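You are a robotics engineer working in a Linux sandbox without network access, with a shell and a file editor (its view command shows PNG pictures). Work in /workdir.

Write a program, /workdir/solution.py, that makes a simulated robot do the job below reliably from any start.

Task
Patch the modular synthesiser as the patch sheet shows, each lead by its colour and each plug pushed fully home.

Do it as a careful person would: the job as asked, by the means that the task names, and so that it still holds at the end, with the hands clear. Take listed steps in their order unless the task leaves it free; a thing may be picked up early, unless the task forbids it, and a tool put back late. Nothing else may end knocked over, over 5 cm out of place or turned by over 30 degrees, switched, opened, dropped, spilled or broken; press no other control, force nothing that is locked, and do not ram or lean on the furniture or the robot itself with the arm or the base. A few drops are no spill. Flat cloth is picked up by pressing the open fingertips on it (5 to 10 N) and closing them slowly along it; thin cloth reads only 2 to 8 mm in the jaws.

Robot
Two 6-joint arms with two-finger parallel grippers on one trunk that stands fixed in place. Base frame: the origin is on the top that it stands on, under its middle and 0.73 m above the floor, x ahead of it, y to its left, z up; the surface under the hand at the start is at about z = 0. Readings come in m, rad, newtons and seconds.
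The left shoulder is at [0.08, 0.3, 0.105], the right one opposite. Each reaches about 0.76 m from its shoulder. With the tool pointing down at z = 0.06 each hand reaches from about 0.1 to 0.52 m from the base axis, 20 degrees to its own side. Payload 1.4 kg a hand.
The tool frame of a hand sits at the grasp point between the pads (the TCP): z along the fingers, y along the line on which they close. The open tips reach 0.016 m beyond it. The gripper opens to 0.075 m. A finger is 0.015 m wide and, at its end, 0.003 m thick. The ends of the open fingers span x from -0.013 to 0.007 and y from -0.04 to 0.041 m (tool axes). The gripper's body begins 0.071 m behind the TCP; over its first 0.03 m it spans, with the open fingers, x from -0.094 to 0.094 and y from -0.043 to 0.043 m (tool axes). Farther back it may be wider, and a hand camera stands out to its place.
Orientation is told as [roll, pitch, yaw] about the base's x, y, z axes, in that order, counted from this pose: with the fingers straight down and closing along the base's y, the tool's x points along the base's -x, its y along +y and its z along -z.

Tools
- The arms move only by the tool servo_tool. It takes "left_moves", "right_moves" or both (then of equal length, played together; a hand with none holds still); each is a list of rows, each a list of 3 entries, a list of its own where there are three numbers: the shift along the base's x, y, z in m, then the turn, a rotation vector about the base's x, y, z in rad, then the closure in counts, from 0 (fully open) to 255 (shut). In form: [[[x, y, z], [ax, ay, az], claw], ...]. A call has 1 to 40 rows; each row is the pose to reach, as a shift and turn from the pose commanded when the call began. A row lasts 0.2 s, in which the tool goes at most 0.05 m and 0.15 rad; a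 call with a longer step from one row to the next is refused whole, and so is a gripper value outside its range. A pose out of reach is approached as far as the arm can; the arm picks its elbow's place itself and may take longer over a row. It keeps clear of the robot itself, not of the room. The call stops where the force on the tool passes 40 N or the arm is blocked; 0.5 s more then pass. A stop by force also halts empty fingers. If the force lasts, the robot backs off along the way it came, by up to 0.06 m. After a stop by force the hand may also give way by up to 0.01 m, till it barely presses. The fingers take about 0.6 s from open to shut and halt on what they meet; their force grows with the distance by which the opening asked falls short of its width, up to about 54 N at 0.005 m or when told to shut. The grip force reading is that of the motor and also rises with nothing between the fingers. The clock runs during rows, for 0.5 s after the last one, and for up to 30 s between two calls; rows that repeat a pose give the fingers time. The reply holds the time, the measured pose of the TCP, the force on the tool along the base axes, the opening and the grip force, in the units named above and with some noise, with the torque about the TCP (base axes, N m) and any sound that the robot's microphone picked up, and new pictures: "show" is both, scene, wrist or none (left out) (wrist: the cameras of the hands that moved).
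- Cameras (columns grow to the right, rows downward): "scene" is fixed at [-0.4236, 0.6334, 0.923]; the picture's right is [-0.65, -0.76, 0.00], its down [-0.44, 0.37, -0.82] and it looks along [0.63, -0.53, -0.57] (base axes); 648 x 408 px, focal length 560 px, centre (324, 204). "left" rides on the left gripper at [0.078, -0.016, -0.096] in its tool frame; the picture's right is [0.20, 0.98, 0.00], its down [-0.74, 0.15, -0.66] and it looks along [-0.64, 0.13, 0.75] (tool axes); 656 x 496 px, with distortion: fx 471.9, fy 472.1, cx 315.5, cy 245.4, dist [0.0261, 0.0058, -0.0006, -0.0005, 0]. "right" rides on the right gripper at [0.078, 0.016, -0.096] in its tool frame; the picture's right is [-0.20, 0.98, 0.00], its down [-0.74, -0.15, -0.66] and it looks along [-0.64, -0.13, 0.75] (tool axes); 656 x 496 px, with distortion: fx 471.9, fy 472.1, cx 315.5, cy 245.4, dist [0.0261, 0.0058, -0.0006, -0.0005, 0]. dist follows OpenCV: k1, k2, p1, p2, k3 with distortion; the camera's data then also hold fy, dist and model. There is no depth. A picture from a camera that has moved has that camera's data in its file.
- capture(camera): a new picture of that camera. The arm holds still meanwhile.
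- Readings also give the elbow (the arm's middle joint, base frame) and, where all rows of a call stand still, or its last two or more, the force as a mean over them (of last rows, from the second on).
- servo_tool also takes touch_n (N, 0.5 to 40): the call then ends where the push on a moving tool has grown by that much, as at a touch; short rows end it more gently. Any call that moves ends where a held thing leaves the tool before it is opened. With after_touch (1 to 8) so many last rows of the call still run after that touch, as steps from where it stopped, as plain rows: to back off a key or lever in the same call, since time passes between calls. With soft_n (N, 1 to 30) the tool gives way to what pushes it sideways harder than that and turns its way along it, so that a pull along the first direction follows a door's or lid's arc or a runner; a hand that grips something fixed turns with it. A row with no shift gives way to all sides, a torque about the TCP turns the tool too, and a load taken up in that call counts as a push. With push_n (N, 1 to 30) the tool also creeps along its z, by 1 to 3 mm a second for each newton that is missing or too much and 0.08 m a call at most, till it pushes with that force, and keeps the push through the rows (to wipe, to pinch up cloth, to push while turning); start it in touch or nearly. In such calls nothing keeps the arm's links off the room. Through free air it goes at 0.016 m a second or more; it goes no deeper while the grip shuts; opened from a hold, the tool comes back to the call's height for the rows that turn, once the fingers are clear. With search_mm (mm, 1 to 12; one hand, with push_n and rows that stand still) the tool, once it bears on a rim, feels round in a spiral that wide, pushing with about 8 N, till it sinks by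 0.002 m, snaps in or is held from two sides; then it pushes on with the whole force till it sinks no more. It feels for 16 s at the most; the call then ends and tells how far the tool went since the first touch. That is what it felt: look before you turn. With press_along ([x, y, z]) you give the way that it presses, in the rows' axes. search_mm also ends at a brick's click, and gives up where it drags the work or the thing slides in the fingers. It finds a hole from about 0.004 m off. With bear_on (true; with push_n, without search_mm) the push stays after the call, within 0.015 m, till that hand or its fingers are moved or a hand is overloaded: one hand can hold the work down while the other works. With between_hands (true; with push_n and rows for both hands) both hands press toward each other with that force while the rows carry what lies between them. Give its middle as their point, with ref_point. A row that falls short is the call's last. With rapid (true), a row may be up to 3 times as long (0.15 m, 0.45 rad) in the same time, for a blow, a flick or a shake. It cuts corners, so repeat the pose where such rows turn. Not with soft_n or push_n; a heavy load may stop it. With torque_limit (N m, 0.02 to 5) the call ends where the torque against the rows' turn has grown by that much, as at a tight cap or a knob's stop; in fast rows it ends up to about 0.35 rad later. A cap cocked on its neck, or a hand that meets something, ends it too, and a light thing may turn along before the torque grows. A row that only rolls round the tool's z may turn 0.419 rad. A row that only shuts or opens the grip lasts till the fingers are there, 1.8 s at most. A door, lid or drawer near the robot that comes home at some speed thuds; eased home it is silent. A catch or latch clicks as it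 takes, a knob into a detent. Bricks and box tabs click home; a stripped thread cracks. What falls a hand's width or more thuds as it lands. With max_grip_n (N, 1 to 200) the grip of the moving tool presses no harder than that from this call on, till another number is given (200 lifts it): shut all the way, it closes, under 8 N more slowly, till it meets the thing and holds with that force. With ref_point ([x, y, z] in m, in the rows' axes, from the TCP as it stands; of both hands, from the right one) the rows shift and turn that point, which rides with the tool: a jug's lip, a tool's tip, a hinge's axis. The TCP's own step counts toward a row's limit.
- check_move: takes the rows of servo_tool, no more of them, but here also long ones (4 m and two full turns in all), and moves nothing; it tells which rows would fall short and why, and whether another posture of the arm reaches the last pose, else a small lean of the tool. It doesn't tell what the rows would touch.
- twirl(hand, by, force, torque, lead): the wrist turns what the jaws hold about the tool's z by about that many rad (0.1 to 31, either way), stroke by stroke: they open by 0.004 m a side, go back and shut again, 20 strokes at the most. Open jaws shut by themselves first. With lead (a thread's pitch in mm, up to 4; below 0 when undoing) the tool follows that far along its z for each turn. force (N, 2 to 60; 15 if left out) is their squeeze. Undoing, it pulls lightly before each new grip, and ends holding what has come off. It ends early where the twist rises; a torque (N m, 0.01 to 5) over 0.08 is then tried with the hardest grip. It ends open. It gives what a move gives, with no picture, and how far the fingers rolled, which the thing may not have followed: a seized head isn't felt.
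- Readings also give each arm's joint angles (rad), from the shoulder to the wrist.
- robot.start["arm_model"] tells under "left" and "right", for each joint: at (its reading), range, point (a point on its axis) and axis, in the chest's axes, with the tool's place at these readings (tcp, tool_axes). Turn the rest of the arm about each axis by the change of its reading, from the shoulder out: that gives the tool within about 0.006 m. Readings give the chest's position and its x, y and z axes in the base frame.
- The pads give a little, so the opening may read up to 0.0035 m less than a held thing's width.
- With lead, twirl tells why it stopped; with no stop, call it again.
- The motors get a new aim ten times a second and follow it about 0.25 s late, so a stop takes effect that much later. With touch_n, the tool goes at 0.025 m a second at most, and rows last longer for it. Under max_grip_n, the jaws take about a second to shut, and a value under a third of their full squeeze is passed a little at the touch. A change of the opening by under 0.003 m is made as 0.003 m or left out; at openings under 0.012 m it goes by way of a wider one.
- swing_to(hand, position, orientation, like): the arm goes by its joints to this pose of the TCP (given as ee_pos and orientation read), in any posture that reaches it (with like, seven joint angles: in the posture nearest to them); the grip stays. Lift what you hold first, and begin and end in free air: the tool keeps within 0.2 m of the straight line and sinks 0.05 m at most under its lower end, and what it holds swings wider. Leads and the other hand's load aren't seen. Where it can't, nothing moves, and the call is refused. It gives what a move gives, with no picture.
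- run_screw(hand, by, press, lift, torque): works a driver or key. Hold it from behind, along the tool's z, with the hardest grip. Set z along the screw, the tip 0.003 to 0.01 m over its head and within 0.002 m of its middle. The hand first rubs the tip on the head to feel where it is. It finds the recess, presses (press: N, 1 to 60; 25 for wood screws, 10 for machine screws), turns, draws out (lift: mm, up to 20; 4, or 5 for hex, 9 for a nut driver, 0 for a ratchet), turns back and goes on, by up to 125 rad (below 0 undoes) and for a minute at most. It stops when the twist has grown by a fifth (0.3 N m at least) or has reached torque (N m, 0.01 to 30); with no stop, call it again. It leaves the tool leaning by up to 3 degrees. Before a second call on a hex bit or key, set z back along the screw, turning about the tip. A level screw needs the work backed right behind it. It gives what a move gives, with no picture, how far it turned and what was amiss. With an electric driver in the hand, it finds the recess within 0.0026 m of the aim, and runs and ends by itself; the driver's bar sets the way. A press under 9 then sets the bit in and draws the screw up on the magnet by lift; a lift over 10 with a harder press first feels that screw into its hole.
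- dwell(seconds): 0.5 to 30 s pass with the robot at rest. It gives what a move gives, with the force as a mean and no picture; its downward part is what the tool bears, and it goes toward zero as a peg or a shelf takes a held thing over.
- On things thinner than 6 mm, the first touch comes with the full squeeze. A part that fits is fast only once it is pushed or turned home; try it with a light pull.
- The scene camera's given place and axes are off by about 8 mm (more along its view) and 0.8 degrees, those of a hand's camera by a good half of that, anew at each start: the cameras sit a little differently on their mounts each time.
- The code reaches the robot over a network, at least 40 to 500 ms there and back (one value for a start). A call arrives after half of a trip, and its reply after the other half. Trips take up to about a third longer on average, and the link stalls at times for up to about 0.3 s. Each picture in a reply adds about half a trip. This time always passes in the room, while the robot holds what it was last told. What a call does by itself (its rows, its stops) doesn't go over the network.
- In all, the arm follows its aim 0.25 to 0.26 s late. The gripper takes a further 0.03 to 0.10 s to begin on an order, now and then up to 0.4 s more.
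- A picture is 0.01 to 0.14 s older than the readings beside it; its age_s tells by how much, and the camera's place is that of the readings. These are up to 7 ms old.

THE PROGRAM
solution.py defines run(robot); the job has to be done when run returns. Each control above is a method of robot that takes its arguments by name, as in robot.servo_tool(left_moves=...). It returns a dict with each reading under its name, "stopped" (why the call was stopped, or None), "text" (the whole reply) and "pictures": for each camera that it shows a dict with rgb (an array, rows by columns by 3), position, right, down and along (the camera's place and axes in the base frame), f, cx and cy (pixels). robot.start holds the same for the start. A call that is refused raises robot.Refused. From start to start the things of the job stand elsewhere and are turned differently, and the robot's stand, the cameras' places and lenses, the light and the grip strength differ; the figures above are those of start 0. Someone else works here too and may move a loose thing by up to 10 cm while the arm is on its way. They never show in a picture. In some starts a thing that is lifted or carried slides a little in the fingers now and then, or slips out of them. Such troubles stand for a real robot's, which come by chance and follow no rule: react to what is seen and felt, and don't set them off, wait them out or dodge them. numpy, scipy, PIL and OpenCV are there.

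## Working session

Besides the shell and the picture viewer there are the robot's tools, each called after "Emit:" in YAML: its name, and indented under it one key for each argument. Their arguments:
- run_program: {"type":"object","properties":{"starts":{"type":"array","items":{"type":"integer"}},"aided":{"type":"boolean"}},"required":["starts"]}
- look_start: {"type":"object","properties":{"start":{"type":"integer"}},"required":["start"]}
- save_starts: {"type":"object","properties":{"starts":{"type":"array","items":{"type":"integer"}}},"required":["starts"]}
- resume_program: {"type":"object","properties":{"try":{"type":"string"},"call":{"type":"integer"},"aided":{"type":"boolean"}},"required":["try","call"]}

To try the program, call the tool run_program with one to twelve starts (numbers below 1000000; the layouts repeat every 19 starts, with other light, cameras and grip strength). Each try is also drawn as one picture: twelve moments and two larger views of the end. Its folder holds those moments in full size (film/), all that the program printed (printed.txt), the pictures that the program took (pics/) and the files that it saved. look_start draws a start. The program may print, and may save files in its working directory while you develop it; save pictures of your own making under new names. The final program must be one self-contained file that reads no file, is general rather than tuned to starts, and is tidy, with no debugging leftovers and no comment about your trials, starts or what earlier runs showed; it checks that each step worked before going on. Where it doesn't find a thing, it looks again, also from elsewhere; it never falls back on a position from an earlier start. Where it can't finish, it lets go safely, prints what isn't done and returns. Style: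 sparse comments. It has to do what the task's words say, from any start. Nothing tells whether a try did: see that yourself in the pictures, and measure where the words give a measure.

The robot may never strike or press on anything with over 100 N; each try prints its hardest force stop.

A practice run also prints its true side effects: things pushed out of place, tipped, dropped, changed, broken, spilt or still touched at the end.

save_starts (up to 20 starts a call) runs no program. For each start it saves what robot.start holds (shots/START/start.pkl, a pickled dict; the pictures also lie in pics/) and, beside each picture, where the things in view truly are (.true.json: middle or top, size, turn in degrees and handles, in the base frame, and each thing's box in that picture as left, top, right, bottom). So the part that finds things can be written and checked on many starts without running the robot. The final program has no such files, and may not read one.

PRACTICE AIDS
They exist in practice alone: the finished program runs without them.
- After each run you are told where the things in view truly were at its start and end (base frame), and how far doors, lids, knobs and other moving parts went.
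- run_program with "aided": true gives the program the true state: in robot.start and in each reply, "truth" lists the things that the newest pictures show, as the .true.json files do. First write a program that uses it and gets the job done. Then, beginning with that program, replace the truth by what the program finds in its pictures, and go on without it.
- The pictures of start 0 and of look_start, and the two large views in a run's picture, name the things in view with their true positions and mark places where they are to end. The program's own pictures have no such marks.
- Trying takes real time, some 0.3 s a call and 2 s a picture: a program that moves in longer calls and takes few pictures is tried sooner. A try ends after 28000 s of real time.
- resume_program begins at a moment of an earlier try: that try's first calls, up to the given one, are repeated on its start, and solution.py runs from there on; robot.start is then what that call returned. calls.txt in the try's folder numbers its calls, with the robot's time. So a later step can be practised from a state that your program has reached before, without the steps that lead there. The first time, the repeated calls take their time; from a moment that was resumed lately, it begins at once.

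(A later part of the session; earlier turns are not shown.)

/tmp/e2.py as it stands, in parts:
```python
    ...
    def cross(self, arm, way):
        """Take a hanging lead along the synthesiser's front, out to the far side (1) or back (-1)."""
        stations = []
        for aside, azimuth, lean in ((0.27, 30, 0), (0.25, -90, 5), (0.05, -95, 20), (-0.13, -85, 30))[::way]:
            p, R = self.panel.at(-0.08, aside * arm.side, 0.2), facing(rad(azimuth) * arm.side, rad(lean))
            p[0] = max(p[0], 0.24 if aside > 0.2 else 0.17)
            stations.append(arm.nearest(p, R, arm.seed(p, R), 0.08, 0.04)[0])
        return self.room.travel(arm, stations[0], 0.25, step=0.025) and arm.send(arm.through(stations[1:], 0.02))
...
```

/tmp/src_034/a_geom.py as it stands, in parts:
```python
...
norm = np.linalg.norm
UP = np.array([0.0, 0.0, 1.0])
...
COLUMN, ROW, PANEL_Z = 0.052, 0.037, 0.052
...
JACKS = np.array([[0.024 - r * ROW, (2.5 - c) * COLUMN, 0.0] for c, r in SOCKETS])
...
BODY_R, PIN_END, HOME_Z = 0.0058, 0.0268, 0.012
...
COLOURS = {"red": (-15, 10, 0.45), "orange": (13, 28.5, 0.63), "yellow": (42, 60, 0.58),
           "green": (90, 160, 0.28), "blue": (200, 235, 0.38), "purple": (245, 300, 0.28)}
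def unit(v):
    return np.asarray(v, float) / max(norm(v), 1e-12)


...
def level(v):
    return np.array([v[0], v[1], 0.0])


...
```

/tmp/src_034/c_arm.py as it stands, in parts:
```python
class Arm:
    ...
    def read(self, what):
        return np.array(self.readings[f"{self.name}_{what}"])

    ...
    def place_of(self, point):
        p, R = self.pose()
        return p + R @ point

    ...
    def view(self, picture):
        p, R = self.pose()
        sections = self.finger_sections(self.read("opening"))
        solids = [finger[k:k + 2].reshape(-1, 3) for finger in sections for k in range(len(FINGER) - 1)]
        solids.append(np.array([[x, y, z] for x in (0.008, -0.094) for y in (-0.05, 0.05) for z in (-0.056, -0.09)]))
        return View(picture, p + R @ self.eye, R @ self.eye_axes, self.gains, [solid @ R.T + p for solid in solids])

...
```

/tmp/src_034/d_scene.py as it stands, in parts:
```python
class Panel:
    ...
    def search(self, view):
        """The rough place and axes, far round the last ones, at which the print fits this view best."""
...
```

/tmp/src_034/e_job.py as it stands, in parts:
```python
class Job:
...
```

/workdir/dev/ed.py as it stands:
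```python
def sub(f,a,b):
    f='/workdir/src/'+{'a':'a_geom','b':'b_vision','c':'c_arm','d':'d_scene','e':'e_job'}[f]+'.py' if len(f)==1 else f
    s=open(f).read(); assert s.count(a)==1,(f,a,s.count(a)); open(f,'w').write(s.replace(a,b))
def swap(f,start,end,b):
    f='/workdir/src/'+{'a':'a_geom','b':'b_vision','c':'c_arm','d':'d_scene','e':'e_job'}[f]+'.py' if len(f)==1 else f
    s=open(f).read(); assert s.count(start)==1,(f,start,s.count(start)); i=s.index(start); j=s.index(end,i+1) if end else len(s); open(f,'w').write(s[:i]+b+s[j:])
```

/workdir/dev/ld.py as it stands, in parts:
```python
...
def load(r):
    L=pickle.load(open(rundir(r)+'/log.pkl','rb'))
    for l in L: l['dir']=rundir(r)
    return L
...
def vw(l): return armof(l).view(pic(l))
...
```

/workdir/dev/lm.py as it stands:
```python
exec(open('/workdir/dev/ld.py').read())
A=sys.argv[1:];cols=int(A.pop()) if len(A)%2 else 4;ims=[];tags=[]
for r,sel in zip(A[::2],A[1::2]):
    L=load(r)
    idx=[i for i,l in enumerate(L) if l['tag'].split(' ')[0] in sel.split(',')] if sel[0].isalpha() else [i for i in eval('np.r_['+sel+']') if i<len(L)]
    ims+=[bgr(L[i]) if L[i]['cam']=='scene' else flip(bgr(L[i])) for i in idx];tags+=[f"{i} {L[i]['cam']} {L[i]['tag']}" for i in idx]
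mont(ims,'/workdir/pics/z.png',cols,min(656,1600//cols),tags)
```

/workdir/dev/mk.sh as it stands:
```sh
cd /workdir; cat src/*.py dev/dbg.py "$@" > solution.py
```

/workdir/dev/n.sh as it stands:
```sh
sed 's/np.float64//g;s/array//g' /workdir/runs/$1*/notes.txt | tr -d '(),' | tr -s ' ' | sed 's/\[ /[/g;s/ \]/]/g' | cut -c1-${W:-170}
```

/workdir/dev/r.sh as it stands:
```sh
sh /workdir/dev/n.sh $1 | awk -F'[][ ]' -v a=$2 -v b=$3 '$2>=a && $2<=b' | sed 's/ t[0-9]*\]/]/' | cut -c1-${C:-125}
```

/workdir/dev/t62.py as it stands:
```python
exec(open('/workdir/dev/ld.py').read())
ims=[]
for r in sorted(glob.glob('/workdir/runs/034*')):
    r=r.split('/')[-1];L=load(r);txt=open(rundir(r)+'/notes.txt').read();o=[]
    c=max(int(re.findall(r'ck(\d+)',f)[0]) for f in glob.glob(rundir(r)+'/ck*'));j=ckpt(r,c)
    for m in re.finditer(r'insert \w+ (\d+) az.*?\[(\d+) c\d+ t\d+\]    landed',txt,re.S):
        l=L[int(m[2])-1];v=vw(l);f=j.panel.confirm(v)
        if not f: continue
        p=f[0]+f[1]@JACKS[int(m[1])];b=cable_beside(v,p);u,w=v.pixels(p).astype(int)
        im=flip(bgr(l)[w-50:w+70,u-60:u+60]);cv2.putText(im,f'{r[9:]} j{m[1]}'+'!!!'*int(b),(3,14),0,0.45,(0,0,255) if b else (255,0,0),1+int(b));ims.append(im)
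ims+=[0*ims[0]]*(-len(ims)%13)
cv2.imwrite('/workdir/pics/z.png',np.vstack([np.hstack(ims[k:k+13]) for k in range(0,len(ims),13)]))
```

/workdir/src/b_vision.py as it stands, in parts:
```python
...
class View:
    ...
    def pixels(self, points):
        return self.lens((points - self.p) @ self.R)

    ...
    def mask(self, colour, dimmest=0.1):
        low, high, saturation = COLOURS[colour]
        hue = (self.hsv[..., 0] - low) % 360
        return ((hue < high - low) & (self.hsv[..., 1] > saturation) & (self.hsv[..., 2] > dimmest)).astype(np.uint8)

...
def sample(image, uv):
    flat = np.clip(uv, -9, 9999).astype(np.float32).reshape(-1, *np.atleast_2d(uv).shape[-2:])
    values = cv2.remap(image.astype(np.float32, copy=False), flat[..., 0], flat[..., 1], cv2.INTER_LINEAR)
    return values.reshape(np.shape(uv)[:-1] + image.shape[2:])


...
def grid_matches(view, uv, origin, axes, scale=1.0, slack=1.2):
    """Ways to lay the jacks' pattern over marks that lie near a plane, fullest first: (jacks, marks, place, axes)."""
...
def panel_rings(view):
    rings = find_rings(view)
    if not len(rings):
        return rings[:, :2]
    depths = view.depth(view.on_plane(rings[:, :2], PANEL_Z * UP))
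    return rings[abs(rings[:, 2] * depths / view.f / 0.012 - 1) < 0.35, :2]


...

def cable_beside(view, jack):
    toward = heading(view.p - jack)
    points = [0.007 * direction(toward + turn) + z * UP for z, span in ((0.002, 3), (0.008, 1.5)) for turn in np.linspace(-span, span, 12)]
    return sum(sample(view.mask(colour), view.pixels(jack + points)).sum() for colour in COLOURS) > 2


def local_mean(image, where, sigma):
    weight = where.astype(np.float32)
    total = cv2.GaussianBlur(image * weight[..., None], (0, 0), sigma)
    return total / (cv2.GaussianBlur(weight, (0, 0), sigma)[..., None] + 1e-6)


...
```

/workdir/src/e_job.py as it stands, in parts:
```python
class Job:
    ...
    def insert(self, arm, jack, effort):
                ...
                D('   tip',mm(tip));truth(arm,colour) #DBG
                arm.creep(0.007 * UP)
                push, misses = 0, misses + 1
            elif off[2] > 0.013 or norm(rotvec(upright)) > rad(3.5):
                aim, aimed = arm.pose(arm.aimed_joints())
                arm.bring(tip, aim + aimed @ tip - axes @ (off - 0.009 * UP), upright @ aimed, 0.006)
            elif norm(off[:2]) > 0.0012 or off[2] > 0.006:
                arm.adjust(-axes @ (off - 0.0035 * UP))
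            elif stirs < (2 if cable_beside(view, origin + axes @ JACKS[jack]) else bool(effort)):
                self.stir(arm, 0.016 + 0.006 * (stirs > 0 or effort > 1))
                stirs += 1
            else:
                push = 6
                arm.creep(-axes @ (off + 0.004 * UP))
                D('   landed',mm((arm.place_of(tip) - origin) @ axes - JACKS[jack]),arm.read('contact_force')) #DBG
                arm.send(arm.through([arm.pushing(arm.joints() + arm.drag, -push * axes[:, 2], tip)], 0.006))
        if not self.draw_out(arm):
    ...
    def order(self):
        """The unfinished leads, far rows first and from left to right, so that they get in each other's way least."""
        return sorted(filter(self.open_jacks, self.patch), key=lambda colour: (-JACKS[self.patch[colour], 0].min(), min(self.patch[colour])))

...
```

View /workdir/pics/z.png

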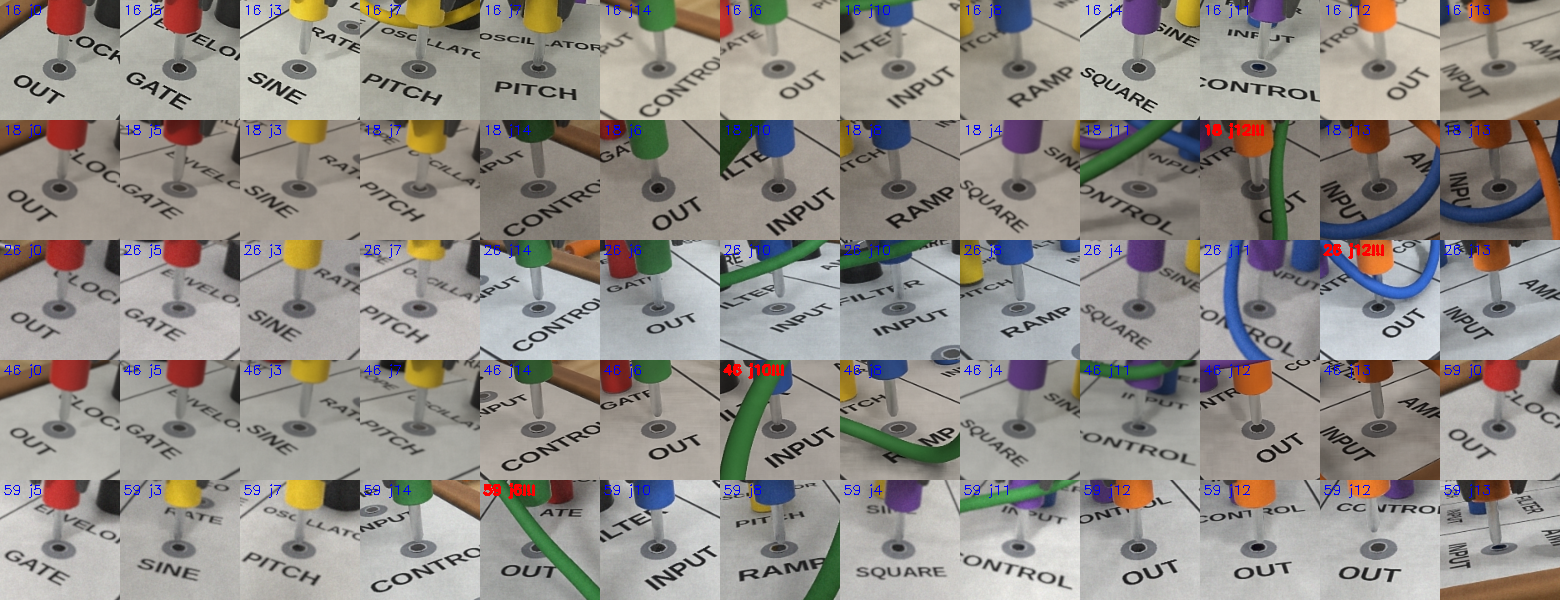

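```bash
cd /workdir && python3 - <<'E'
exec(open('dev/ed.py').read())
swap('b','def cable_beside','def local_mean','''def cable_under(view, tip):
    """Whether a cable seems to pass under the body of an upright plug whose pin ends there."""
    toward = unit(level(view.p - tip))
    columns = [aside * np.cross(UP, toward) + np.outer(np.linspace(-0.002, top, 16), UP)
               for aside, top in ((-0.009, 0.02), (-0.003, 0.012), (0.003, 0.012), (0.009, 0.02))]
    uv = view.pixels(tip + BODY_R * toward + columns)
    return any((sample(view.mask(colour), uv).sum(1) > 1).sum() > 1 for colour in COLOURS)


''')
sub('e','cable_beside(view, origin + axes @ JACKS[jack])','cable_under(view, arm.place_of(tip))')
sub('dev/t62.py',"r'insert \\w+ (\\d+) az.*?","r'insert \\w+ (\\d+) az.*?")
sub('dev/t62.py','b=cable_beside(v,p)',"b=cable_under(v,l['pose'][0]+l['pose'][1]@np.array(re.search(r'tip \\[(.*?)\\]',m[0])[1].split(),float)/1000)")
sub('dev/t62.py',';ims.append(im)',";ims.append(im)\n        if b: print(r[9:],m[1],end='; ')")
E
python3 dev/t62.py; sh dev/mk.sh
```

```text
16 7; 18 11; 26 10; 26 10; 26 11; 26 12; 46 10; 59 6; 
```

```bash
cd /workdir && cat > dev/x35.py <<'E'
_inspect=Job.inspect
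def inspect(self):
    u=_inspect(self);print('unseen',u,[(t['name'][0],t['centre'][2]) for t in self.arms[0].readings['truth'] if 'plug' in t['name'] and t['centre'][2]!=0.063])
    if self.order(): return u
    k=int(self.room.board[0][1]*1e5);J=[12,10,11,8,7,6,5,13,14,3,4,0]
    return u|{j for j in (J[k%6],J[6+k%6]) if self.doubts[j]<2}
Job.inspect=inspect
E
sh dev/mk.sh dev/x35.py
```

```text
(no output)
```

Emit:
run_program:
  starts: [43,49,55,60]
  aided: true

```text
start 43: the program ran to its end; ended at 115 s after 93 calls; force stops 0; side effects: none; picture: runs/035_start43/film.png
truly, at the start (base frame, m): red patch lead middle [0.392, 0.388, 0.005]; red patch plug middle [0.421, 0.291, 0.006], turned -153.0 degrees; red patch plug middle [0.451, 0.303, 0.006], turned -156.0 degrees; yellow patch lead middle [0.55, -0.411, 0.003]; yellow patch plug middle [0.501, -0.321, 0.006], turned -164.0 degrees; yellow patch plug middle [0.541, -0.309, 0.006], turned -164.0 degrees; blue patch lead middle [0.431, -0.412, 0.003]; blue patch plug middle [0.406, -0.313, 0.006], turned -178.0 degrees; blue patch plug middle [0.448, -0.311, 0.006], turned -178.0 degrees; green patch lead middle [0.376, 0.329, 0.006]; green patch plug middle [0.33, 0.236, 0.006], turned 164.0 degrees; green patch plug middle [0.374, 0.227, 0.006], turned 169.0 degrees; orange patch lead middle [0.353, -0.389, 0.003]; orange patch plug middle [0.332, -0.289, 0.006], turned 180.0 degrees; orange patch plug middle [0.374, -0.289, 0.006], turned -180.0 degrees; purple patch lead middle [0.508, 0.389, 0.003]
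truly, at the end (base frame, m): red patch lead middle [0.392, 0.388, 0.005]; yellow patch lead middle [0.55, -0.411, 0.003]; yellow patch plug middle [0.501, -0.321, 0.006], turned -164.0 degrees; yellow patch plug middle [0.541, -0.309, 0.006], turned -164.0 degrees; blue patch lead middle [0.431, -0.412, 0.003]; blue patch plug middle [0.406, -0.313, 0.006], turned -178.0 degrees; blue patch plug middle [0.448, -0.311, 0.006], turned -178.0 degrees; green patch lead middle [0.376, 0.329, 0.006]; green patch plug middle [0.33, 0.236, 0.006], turned 164.0 degrees; orange patch lead middle [0.353, -0.389, 0.003]; orange patch plug middle [0.332, -0.289, 0.006], turned 180.0 degrees; orange patch plug middle [0.374, -0.289, 0.006], turned -180.0 degrees; modular synthesiser middle [0.228, -0.03, 0.037], turned -86.0 degrees; brown work board middle [0.228, -0.03, 0.004], turned -86.0 degrees
Not done: the synthesiser or its patch sheet wasn't made out, so nothing is patched.
0 seated; 0 fails

start 49: the program ran to its end; ended at 1305 s after 723 calls; force stops 0; side effects: none; picture: runs/035_start49/film.png
truly, at the start (base frame, m): red patch lead middle [0.419, 0.455, 0.004]; red patch plug middle [0.402, 0.353, 0.007], turned -177.0 degrees; red patch plug middle [0.439, 0.356, 0.006], turned 180.0 degrees; yellow patch lead middle [0.485, -0.376, 0.003]; yellow patch plug middle [0.503, -0.275, 0.006], turned 158.0 degrees; yellow patch plug middle [0.542, -0.291, 0.006], turned 158.0 degrees; blue patch lead middle [0.413, -0.375, 0.003]; blue patch plug middle [0.415, -0.272, 0.006], turned 167.0 degrees; blue patch plug middle [0.456, -0.282, 0.006], turned 167.0 degrees; green patch lead middle [0.368, 0.392, 0.005]; green patch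 plug middle [0.322, 0.299, 0.006], turned 166.0 degrees; green patch plug middle [0.363, 0.291, 0.006], turned 164.0 degrees; orange patch lead middle [0.332, -0.356, 0.003]; orange patch plug middle [0.32, -0.254, 0.006], turned 175.0 degrees; orange patch plug middle [0.362, -0.258, 0.006], turned 175.0 degrees; purple patch lead middle [0.486, 0.395, 0.003]
truly, at the end (base frame, m): red patch lead middle [0.285, 0.116, 0.075]; red patch plug middle [0.259, 0.058, 0.063], turned -10.0 degrees; red patch plug middle [0.259, 0.162, 0.063], turned 110.0 degrees; yellow patch lead middle [0.288, 0.055, 0.087]; yellow patch plug middle [0.222, 0.11, 0.063], turned -117.0 degrees; yellow patch plug middle [0.258, 0.006, 0.063], turned -56.0 degrees; blue patch lead middle [0.278, 0.019, 0.107]; blue patch plug middle [0.222, 0.006, 0.063], turned -81.0 degrees; blue patch plug middle [0.258, -0.045, 0.063], turned -128.0 degrees; green patch lead middle [0.233, -0.021, 0.075]; green patch plug middle [0.222, 0.058, 0.063], turned 110.0 degrees; green patch plug middle [0.221, -0.098, 0.063], turned -158.0 degrees; orange patch lead middle [0.232, -0.098, 0.077]; orange patch plug middle [0.184, -0.045, 0.063], turned -125.0 degrees; orange patch plug middle [0.258, -0.098, 0.063], turned -56.0 degrees; purple patch lead middle [0.246, 0.031, 0.106]
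unseen set() []
unseen set() []
unseen set() []
12 seated; 1 fails

start 55: the program ran to its end; ended at 1417 s after 842 calls; force stops 0; side effects: none; picture: runs/035_start55/film.png
truly, at the start (base frame, m): red patch lead middle [0.498, 0.459, 0.003]; red patch plug middle [0.492, 0.358, 0.006], turned -168.0 degrees; red patch plug middle [0.534, 0.362, 0.006], turned -170.0 degrees; yellow patch lead middle [0.644, -0.361, 0.003]; yellow patch plug middle [0.621, -0.261, 0.006], turned -179.0 degrees; yellow patch plug middle [0.663, -0.26, 0.006], turned -179.0 degrees; blue patch lead middle [0.559, -0.347, 0.003]; blue patch plug middle [0.54, -0.247, 0.006], turned 179.0 degrees; blue patch plug middle [0.582, -0.247, 0.006], turned 179.0 degrees; green patch lead middle [0.462, 0.389, 0.004]; green patch plug middle [0.438, 0.288, 0.006], turned 176.0 degrees; green patch plug middle [0.477, 0.289, 0.006], turned 178.0 degrees; orange patch lead middle [0.446, -0.352, 0.003]; orange patch plug middle [0.427, -0.252, 0.006], turned 179.0 degrees; orange patch plug middle [0.469, -0.253, 0.006], turned 179.0 degrees; purple patch lead middle [0.569, 0.383, 0.003]
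truly, at the end (base frame, m): red patch lead middle [0.362, 0.074, 0.088]; red patch plug middle [0.322, 0.037, 0.063], turned 74.0 degrees; red patch plug middle [0.325, 0.141, 0.063], turned 131.0 degrees; yellow patch lead middle [0.354, 0.035, 0.086]; yellow patch plug middle [0.287, 0.089, 0.063], turned -111.0 degrees; blue patch lead middle [0.335, -0.004, 0.103]; blue patch plug middle [0.284, -0.014, 0.063], turned -135.0 degrees; blue patch plug middle [0.32, -0.067, 0.063], turned -109.0 degrees; green patch lead middle [0.329, -0.027, 0.1]; green patch plug middle [0.285, 0.038, 0.063], turned -56.0 degrees; orange patch lead middle [0.278, -0.12, 0.15]; orange patch plug middle [0.319, -0.119, 0.063], turned -19.0 degrees; orange patch plug middle [0.246, -0.066, 0.063], turned -127.0 degrees; purple patch lead middle [0.263, -0.018, 0.085]; purple patch plug middle [0.249, 0.091, 0.063], turned 125.0 degrees; cooler swing button middle [0.377, -0.619, 0.03], slid to -0.0 (shut 0.0, open 0.001)
truly, parts that move: cooler swing button slides from 0 (shut) to 1 (open) mm: -0 at the start, -0 to -0 on the way, -0 at the end; cooler cool button slides from 0 (shut) to 1 (open) mm: -0 at the start, -0 to -0 on the way, -0 at the end; cooler speed button slides from 0 (shut) to 1 (open) mm: -0 at the start, -0 to -0 on the way, -0 at the end; seventh cooler louvre turns from 0 (shut) to 35 (open) degrees: 0 at the start, 0 to 0 on the way, 0 at the end; sixth cooler louvre turns from 0 (shut) to 35 (open) degrees: 0 at the start, 0 to 0 on the way, 0 at the end
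unseen set() []
unseen set() []
unseen set() []
12 seated; 5 fails

start 60: the program ran to its end; ended at 1271 s after 746 calls; force stops 0; side effects: none; picture: runs/035_start60/film.png
truly, at the start (base frame, m): red patch lead middle [0.449, 0.485, 0.003]; red patch plug middle [0.461, 0.383, 0.006], turned -162.0 degrees; red patch plug middle [0.501, 0.396, 0.006], turned -162.0 degrees; yellow patch lead middle [0.548, -0.285, 0.003]; blue patch lead middle [0.517, -0.33, 0.005]; blue patch plug middle [0.468, -0.238, 0.006], turned -161.0 degrees; blue patch plug middle [0.513, -0.229, 0.006], turned -167.0 degrees; green patch lead middle [0.38, 0.448, 0.003]; green patch plug middle [0.37, 0.346, 0.006], turned -173.0 degrees; green patch plug middle [0.412, 0.351, 0.006], turned -173.0 degrees; orange patch lead middle [0.377, -0.319, 0.003]; orange patch plug middle [0.37, -0.217, 0.006], turned 172.0 degrees; orange patch plug middle [0.412, -0.223, 0.006], turned 172.0 degrees; purple patch lead middle [0.561, 0.444, 0.003]; purple patch plug middle [0.538, 0.345, 0.006], turned 179.0 degrees; purple patch plug middle [0.58, 0.344, 0.006], turned 179.0 degrees
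truly, at the end (base frame, m): red patch lead middle [0.393, 0.122, 0.089]; red patch plug middle [0.342, 0.109, 0.063], turned 85.0 degrees; red patch plug middle [0.376, 0.207, 0.063], turned 114.0 degrees; yellow patch lead middle [0.371, 0.099, 0.089]; yellow patch plug middle [0.324, 0.17, 0.063], turned -132.0 degrees; yellow patch plug middle [0.325, 0.059, 0.063], turned -74.0 degrees; blue patch lead middle [0.349, 0.066, 0.116]; blue patch plug middle [0.29, 0.072, 0.063], turned -96.0 degrees; blue patch plug middle [0.308, 0.011, 0.063], turned -138.0 degrees; green patch lead middle [0.308, 0.043, 0.084]; green patch plug middle [0.307, 0.121, 0.063], turned -76.0 degrees; green patch plug middle [0.256, -0.027, 0.063], turned 76.0 degrees; orange patch lead middle [0.231, -0.026, 0.146]; orange patch plug middle [0.291, -0.039, 0.063], turned -9.0 degrees; orange patch plug middle [0.238, 0.034, 0.063], turned -114.0 degrees; purple patch lead middle [0.33, 0.126, 0.099]
unseen set() []
unseen set() []
Not done: 2 plug(s) of the purple lead.
10 seated; 12 fails
gave up {0: 'red', 5: 'red', 3: 'yellow', 7: 'yellow', 6: 'green', 10: 'blue', 8: 'blue', 12: 'orange', 13: 'orange', 14: 'green'}
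```

```bash
cd /workdir; cut -c1-150 runs/035_start43/notes.txt | head -8; F=1 python3 dev/s.py 035_start49 035_start55 035_start60; python3 dev/s.py 035_start49 | tail -4;python3 dev/s.py 035_start55 | tail -4;  python3 dev/lm.py 035_start43 2:14 4
```

```text
[5 c10 t10] calib 1.223 0.4459
[6 c12 t12] calib 1.593 0.687
[7 c14 t15] calib 2.514 0.716
[8 c16 t17] calib 9.286 1.421
[9 c18 t19] calib 8.778 1.774
[9 c18 t19] eye 5 [ 77.  -18.  -98.3] [0.9921 0.9942 1.0139]
[9 c19 t23] calib 6.076 1.331
[14 c29 t35] calib 6.227 1.21
== 035_start49 12 seated; 1 fails
205 yellow p68 f H46/0 H76/2 H46/0 <oor> RS l <oor> RS l <oor> RS l l g10.6 (-10,16,55° t59) W (-7,12,42° t42) I7az20... @0.6 v-4 P15 snap OK
309 green p98 f H60/0 l g10.6 (-2,16,70° t58) W <left the tool> RS (-14,-0,38° s18) R0 FAIL
576 orange p185 f f H68/1 H68/1 l staged g10.6 (1,17,67° t63) W (-4,21,33° t32) I13az69... stir.. @1.2 v-3 v-9 P22 snap OK i i i
640 red p204 unplug g10.5 P31 OK i i i
660 orange p208 unplug g10.6 <pop> (-6,20,41° t28) W (-4,16,26° t24) I12az-29.... @0.7 v-4 P15 snap OK
691 red p217 unplug g10.6 <pop> (1,18,29° t29 s26) I5az-80... @0.3 v-4 P15 snap OK i i i
== 035_start55 12 seated; 5 fails
145 yellow p49 f H60/0 H32/0 l g0.0 R1 FAIL
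161 yellow p54 f H60/0 H32/0 l l g0.0 R0 FAIL
280 green p90 f H32/0 H60/0 l shallow g9.6 <left the tool> RS R2 FAIL
397 blue p125 f H60/1 l g10.8 (2,15,58° t58) W (-2,18,28° t27) I10az-29... @1.7 v1 v1.... @1.0 v-4 P31 pull pull pull (-3,21,28° t26) I10az-10.... stir... @0.9 v-4 P22 snap OK
637 orange p202 f H76-none R1 FAIL
643 orange p205 f H76-none R0 FAIL
649 orange p208 f H84/2 l g10.8 (1,9,74° t68) W (-6,16,35° t36) I13az60... @0.5 v-4 P15 snap OK i i i
702 green p222 unplug g10.5 P31 OK i i i
723 red p226 unplug g10.8 <pop> (-0,16,30° t28) I0az30... @0.2 v-4 P15 snap OK
746 green p232 unplug g10.8 <pop> (-3,16,38° t28 s26) I6az2.... @0.9 v0 v0.... @0.1 v0 v0. @0.4 v0 v-0. @1.1 v0 v-0 lostFalse (-2,16,28° t27) I6az20.... stir. @0.7 v0 v0.... @0.8 v-4 P15 snap OK i i i
== 035_start60 10 seated; 12 fails
412 purple p127 f H76/1 H76/2 l staged g10.9 (1,14,61° t60) W (-18,-8,28° t120 s21) (-4,-0,116° t119 s29) W-nofind R43 W (-14,7,52° t50) laid R1 FAIL
532 orange p166 f6 H68/1 H32/0 l? g10.5 (-1,17,43° t46) W (-5,22,33° t32) I13az49..... @0.2 v-4 P15 snap OK i i i
609 purple p189 f7 R1 FAIL
622 purple p195 f R1 FAIL
626 purple p197 f R0 FAIL
630 purple p199 unplug g10.5 <pop> snag R3 FAIL
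657 purple p201 f9 H-90/9 H-75/9 l? shallow g10.5 snag R1 FAIL
695 purple p210 f12 R2 FAIL i i i
720 purple p222 f H120/17 R1 FAIL
726 purple p225 R0 FAIL
728 purple p226 f H22-none R1 FAIL
734 purple p229 f R2 FAIL
739 purple p231 f R1 FAIL
627 orange p203 unplug g10.6 P31 OK
640 red p204 unplug g10.5 P31 OK i i i
660 orange p208 unplug g10.6 <pop> (-6,20,41° t28) W (-4,16,26° t24) I12az-29.... @0.7 v-4 P15 snap OK
691 red p217 unplug g10.6 <pop> (1,18,29° t29 s26) I5az-80... @0.3 v-4 P15 snap OK i i i
689 red p221 unplug g10.8 P31 OK
702 green p222 unplug g10.5 P31 OK i i i
723 red p226 unplug g10.8 <pop> (-0,16,30° t28) I0az30... @0.2 v-4 P15 snap OK
746 green p232 unplug g10.8 <pop> (-3,16,38° t28 s26) I6az2.... @0.9 v0 v0.... @0.1 v0 v0. @0.4 v0 v-0. @1.1 v0 v-0 lostFalse (-2,16,28° t27) I6az20.... stir. @0.7 v0 v0.... @0.8 v-4 P15 snap OK i i i
```

View /workdir/pics/z.png

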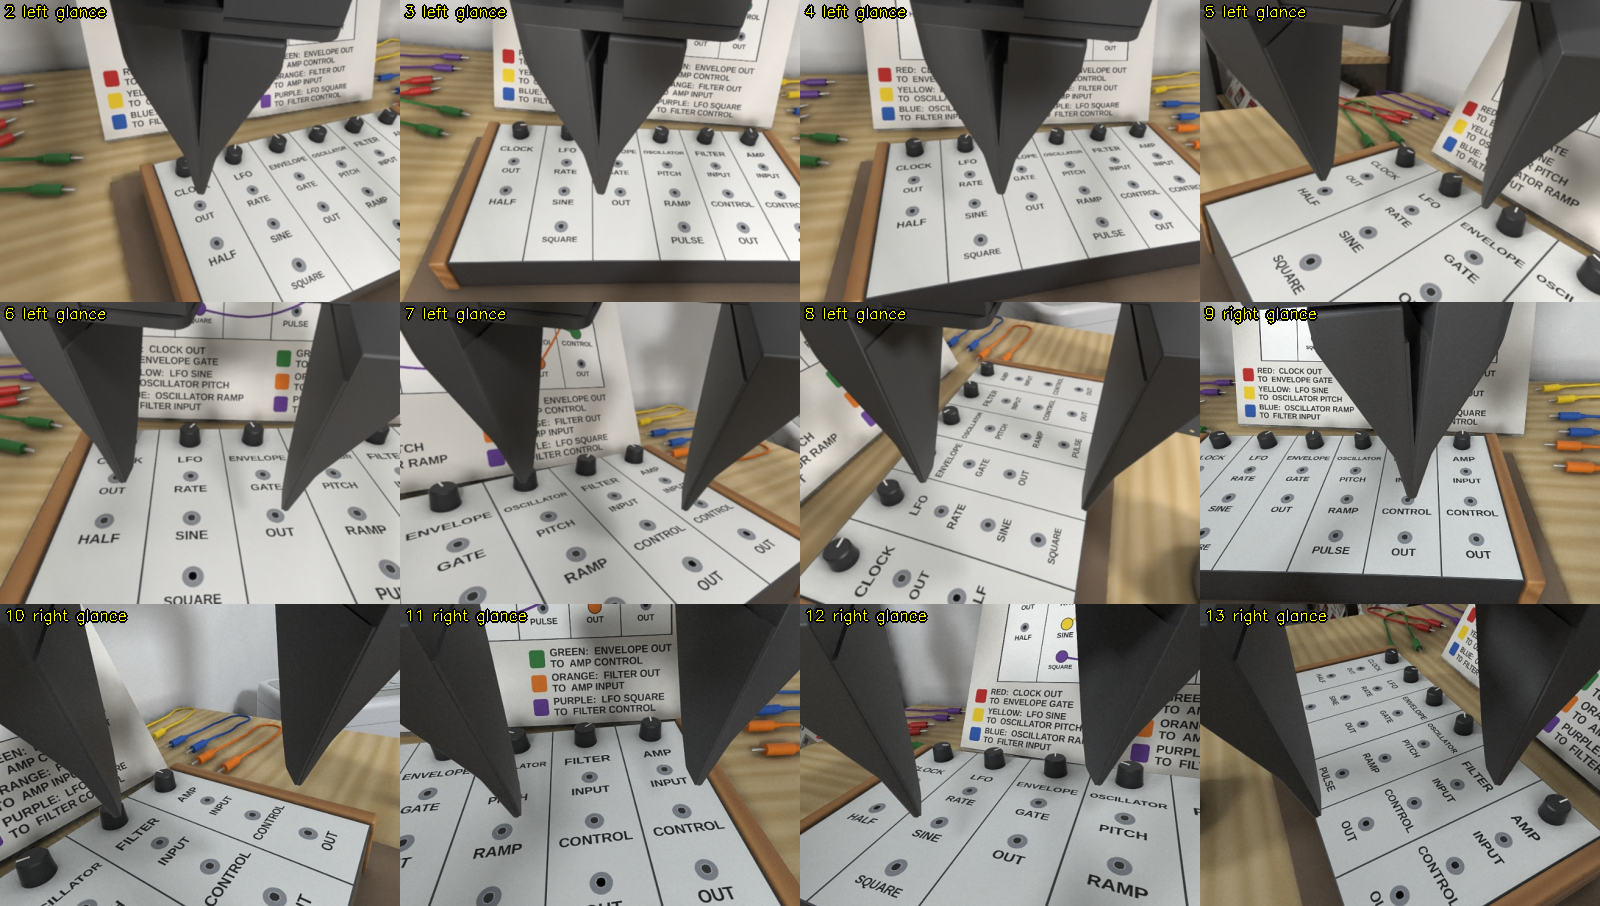

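```bash
cd /workdir && cat > dev/t63.py <<'E'
exec(open('/workdir/dev/ld.py').read())
for r in sorted(glob.glob('/workdir/runs/03[345]*')):
    r=r.split('/')[-1];L=load(r);o=[]
    T=[t for l in L[:14] for t in l.get('truth',[]) if t['name']=='modular synthesiser'][0]
    for l in L[2:14]:
        v=vw(l);uv=panel_rings(v);M=grid_matches(v,uv,PANEL_Z*UP,np.eye(3))
        if not M: o.append('-');continue
        B=[m for m in M if len(m[0])==len(M[0][0])];d=min(norm(m[2][:2]-T['centre'][:2]) for m in B)
        o.append(f"{len(M[0][0])}/{len(uv)}{'u' if len(B)==1 else ''}:{d*1e3:.0f}")
    print(r[9:],*o)
E
python3 dev/t63.py; C=140 sh dev/r.sh 035_start60 131 152 | grep -v "true \[\| off \|press"; python3 dev/lm.py 035_start60 130,132,133,134,135,137,138,139,140,143,152,188 4
```

```text
44 13/13u:28 15/16u:25 15/16u:23 6/6:11 8/8:8 10/10:10 12/12u:8 16/16u:12 7/7:7 8/8u:11 8/8:8 14/14u:8
46 13/13u:28 12/12u:20 13/13u:21 6/8:8 8/8:10 8/8:16 14/15u:16 15/15u:15 7/7:10 10/10u:9 8/8:9 14/14u:6
[131 c426] hold [0.6 0.4 14.5] [61. -0.] 36.5 [1. 1. 1. 0. 0.] 0.0105 true 59.5
[132 c428] wipe 0.0 [5. 16.] 26 found [-0.8 0.1 -1.3]
[132 c431] wiped [-2.8 48.1 -0.8] 16.2 [3.8 10.5 3.8] 5.5 0.0115
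[133 c433] hold [-17.5 -0.5 -7.6] [28.1 -0.4] 21.4 [0. 0. 0. 1. 1.] 0.0109 true 119.5
[134 c435] hold [-4.4 0.4 -0.] [115.7 1.] 28.7 [1. 1. 1. 0. 0.] 0.0109 true 119.0
[135 c437] wipe 0.0 [5. 20.] 26 found None
[136 c439] refind [35.6 24.3 -2.6]
[137 c441] wipe 0.0 [5. 20.] 26 found [-0.9 1.5 -2.2]
[137 c444] wiped [-1.6 7.1 1.6] 5.7 [-0.8 4.5 -0.2] 4.7 0.0115
[138 c446] hold [-14.2 0.9 6.8] [51.5 -0.4] 32.1 [1. 1. 1. 0. 0.] 0.0109 true 49.5
[138 c448] laid 110 [1.5 0.9 5.6]
[139 c452] refind [0.1 1. -2.7]
[139 c452] FAIL real 1385 cpu 133.5
[139 c452] CHECKPOINT 452 purple
[140 c454] find purple [389.1 359.1 0.] True [] []
[141 c456] find purple [450.7 359.3 0.] True [] []
[142 c458] find purple [591.4 307.4 0.] True [] []
[143 c460] find purple [311.4 357.4 0.] True [[330. 282.4 8.8] -165.3 0.0] []
[144 c462] hover x cost 2.794 60 [0.5 -0.09 -0.86] skew 23.9 [-55. 181.6 -45.1] [-0.1 -4.8 -2.] -157.3 0.0
[145 c466] low [-2.1 -0.4 0.1] -1.1 0.0 [0.3 0.2 5.7]
[145 c467] gripped p=[329.6 286.9 18.] z=[-0.31 -0.41 -0.86] F=[-1.2 1.1 5.9] open=0.0109 gf=58.7
[146 c469] hold [-0.1 0.7 17.4] [58.4 1.5] 33.6 [1. 1. 1. 0. 0.] 0.0105 true 60.0
[147 c471] wipe 0.0 [5. 13.4] 26 found [-1.8 0. -2.]
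[147 c474] wiped [-1.7 8.5 -1.9] 6.4 [-3.1 3.5 -2.5] 4.4 0.0115
[148 c476] hold [-5.7 0.7 22.2] [35.6 -0.6] 33.2 [1. 1. 1. 0. 0.] 0.0109 true 34.0
[148 c477] insert purple 11 az 8.8 tip [9.9 0.4 43.9]Traceback (most recent call last):
  File "/workdir/dev/t63.py", line 4, in <module>
    T=[t for l in L[:14] for t in l.get('truth',[]) if t['name']=='modular synthesiser'][0]
      ~~~~~~~~~~~~~~~~~~~~~~~~~~~~~~~~~~~~~~~~~~~~~~~~~~~~~~~~~~~~~~~~~~~~~~~~~~~~~~~~~~^^^
IndexError: list index out of range
```

View /workdir/pics/z.png

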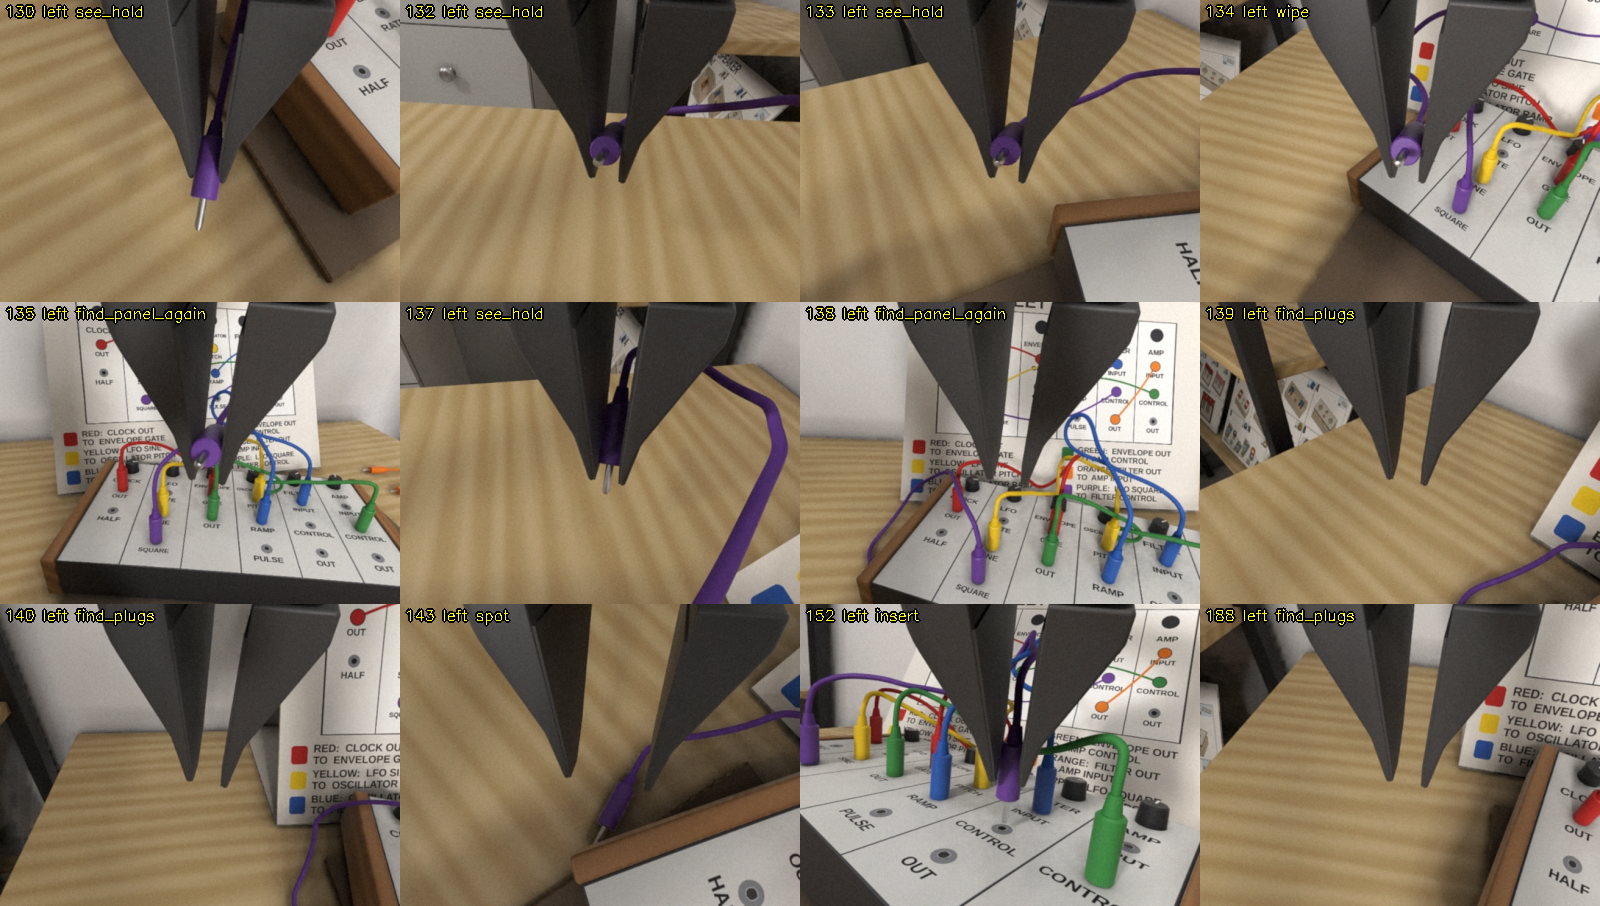

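```bash
cd /workdir && sed -i 's/T=\[t for l in L\[:14\]/T=[t for l in L/' dev/t63.py; python3 dev/t63.py | tail -10 | cut -d' ' -f1-4,9-13; python3 dev/s.py 035_start60 | sed -n '18,21p'; C=130 sh dev/r.sh 035_start60 181 201 | grep -v " off \|refind\|FAIL real\|True \[\] \[\]"; python3 dev/lm.py 035_start60 182,183,184,185,187,194,198,199,200,209,221,225 4
```

```text
44 13/13u:28 15/16u:25 15/16u:23 16/16u:12 7/7:7 8/8u:11 8/8:8 14/14u:8
46 13/13u:28 12/12u:20 13/13u:21 15/15u:15 7/7:10 10/10u:9 8/8:9 14/14u:6
596 green p188 unplug g10.9 P31 OK
609 purple p189 f7 R1 FAIL
622 purple p195 f R1 FAIL
626 purple p197 f R0 FAIL
[182 c573] landed [-0.1 -0.2 -2.7] [-1.3 0. 1.9]
[183 c576] press 15 [2.4 2.2 12.4]
[183 c577] said ['heard: snap']
[183 c577] press 22 [0. 0. 15.6]
[183 c580] true [0.292 -0.039 0.063] -11 1 [0.038 0.088]
[183 c580] true [0.238 0.034 0.063] -118 0 [0.038 0.088]
[183 c580] OK real 1780 cpu 172.3
[184 c583] inspect True {5 12 14}
[185 c585] inspect True {5}
[186 c588] inspect True set
[186 c588] CHECKPOINT 588 purple
[187 c591] unplug 11 True
[187 c594] gripped p=[284.8 12.3 101.7] z=[0.05 -0.64 -0.77] F=[-3.1 3. 11.5] open=0.0 gf=45.5
[187 c596] OK real 1829 cpu 173.7
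[187 c596] CHECKPOINT 596 green
[188 c599] unplug 14 True
[188 c602] gripped p=[251.1 -27.1 81.3] z=[0.46 -0.13 -0.88] F=[1. 1.3 4.3] open=0.0109 gf=59.3
[188 c603] press 15 [0.3 0.3 14.5]
[188 c604] press 22 [0.1 -0.4 21.7]
[188 c605] press 27 [0.4 -0.9 23.4]
[188 c606] press 31 [1. -1.1 30.8]
[188 c609] OK real 1878 cpu 174.1
[188 c609] CHECKPOINT 609 purple
[192 c618] find purple [355.2 182.6 0.] False [] []
[192 c618] find purple [732.1 276.2 0.] False [] []
[193 c620] find purple [206.6 185. 0.] True [[279.9 17.2 60.5] 150.1 -88.6] []
[194 c622] CHECKPOINT 622 purple
[195 c624] find purple [279.9 17.2 60.5] True [[283. 15.2 59.3] 158.1 -87.1] []
[196 c626] CHECKPOINT 626 purple
[197 c628] find purple [283. 15.2 59.3] True [[283. 10.8 56.4] 136.1 -85.3] []
[198 c630] CHECKPOINT 630 purple
[199 c632] unplug 4 True
[199 c635] gripped p=[292.8 178.1 74.8] z=[0.45 0.21 -0.87] F=[1.2 -1. 4.3] open=0.0105 gf=59.3
[199 c636] said ['heard: pop']
[199 c652] snag 14 17.6 [-3.4 -6. -2.9]
[200 c657] CHECKPOINT 657 purple
[201 c659] find purple [340.9 252.6 0.] True [] [[411.3 156. 5.8]]
[201 c659] find purple [411.3 156. 5.8] False [] []Traceback (most recent call last):
  File "/workdir/dev/t63.py", line 4, in <module>
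    T=[t for l in L for t in l.get('truth',[]) if t['name']=='modular synthesiser'][0]
      ~~~~~~~~~~~~~~~~~~~~~~~~~~~~~~~~~~~~~~~~~~~~~~~~~~~~~~~~~~~~~~~~~~~~~~~~~~~~~^^^
IndexError: list index out of range
```

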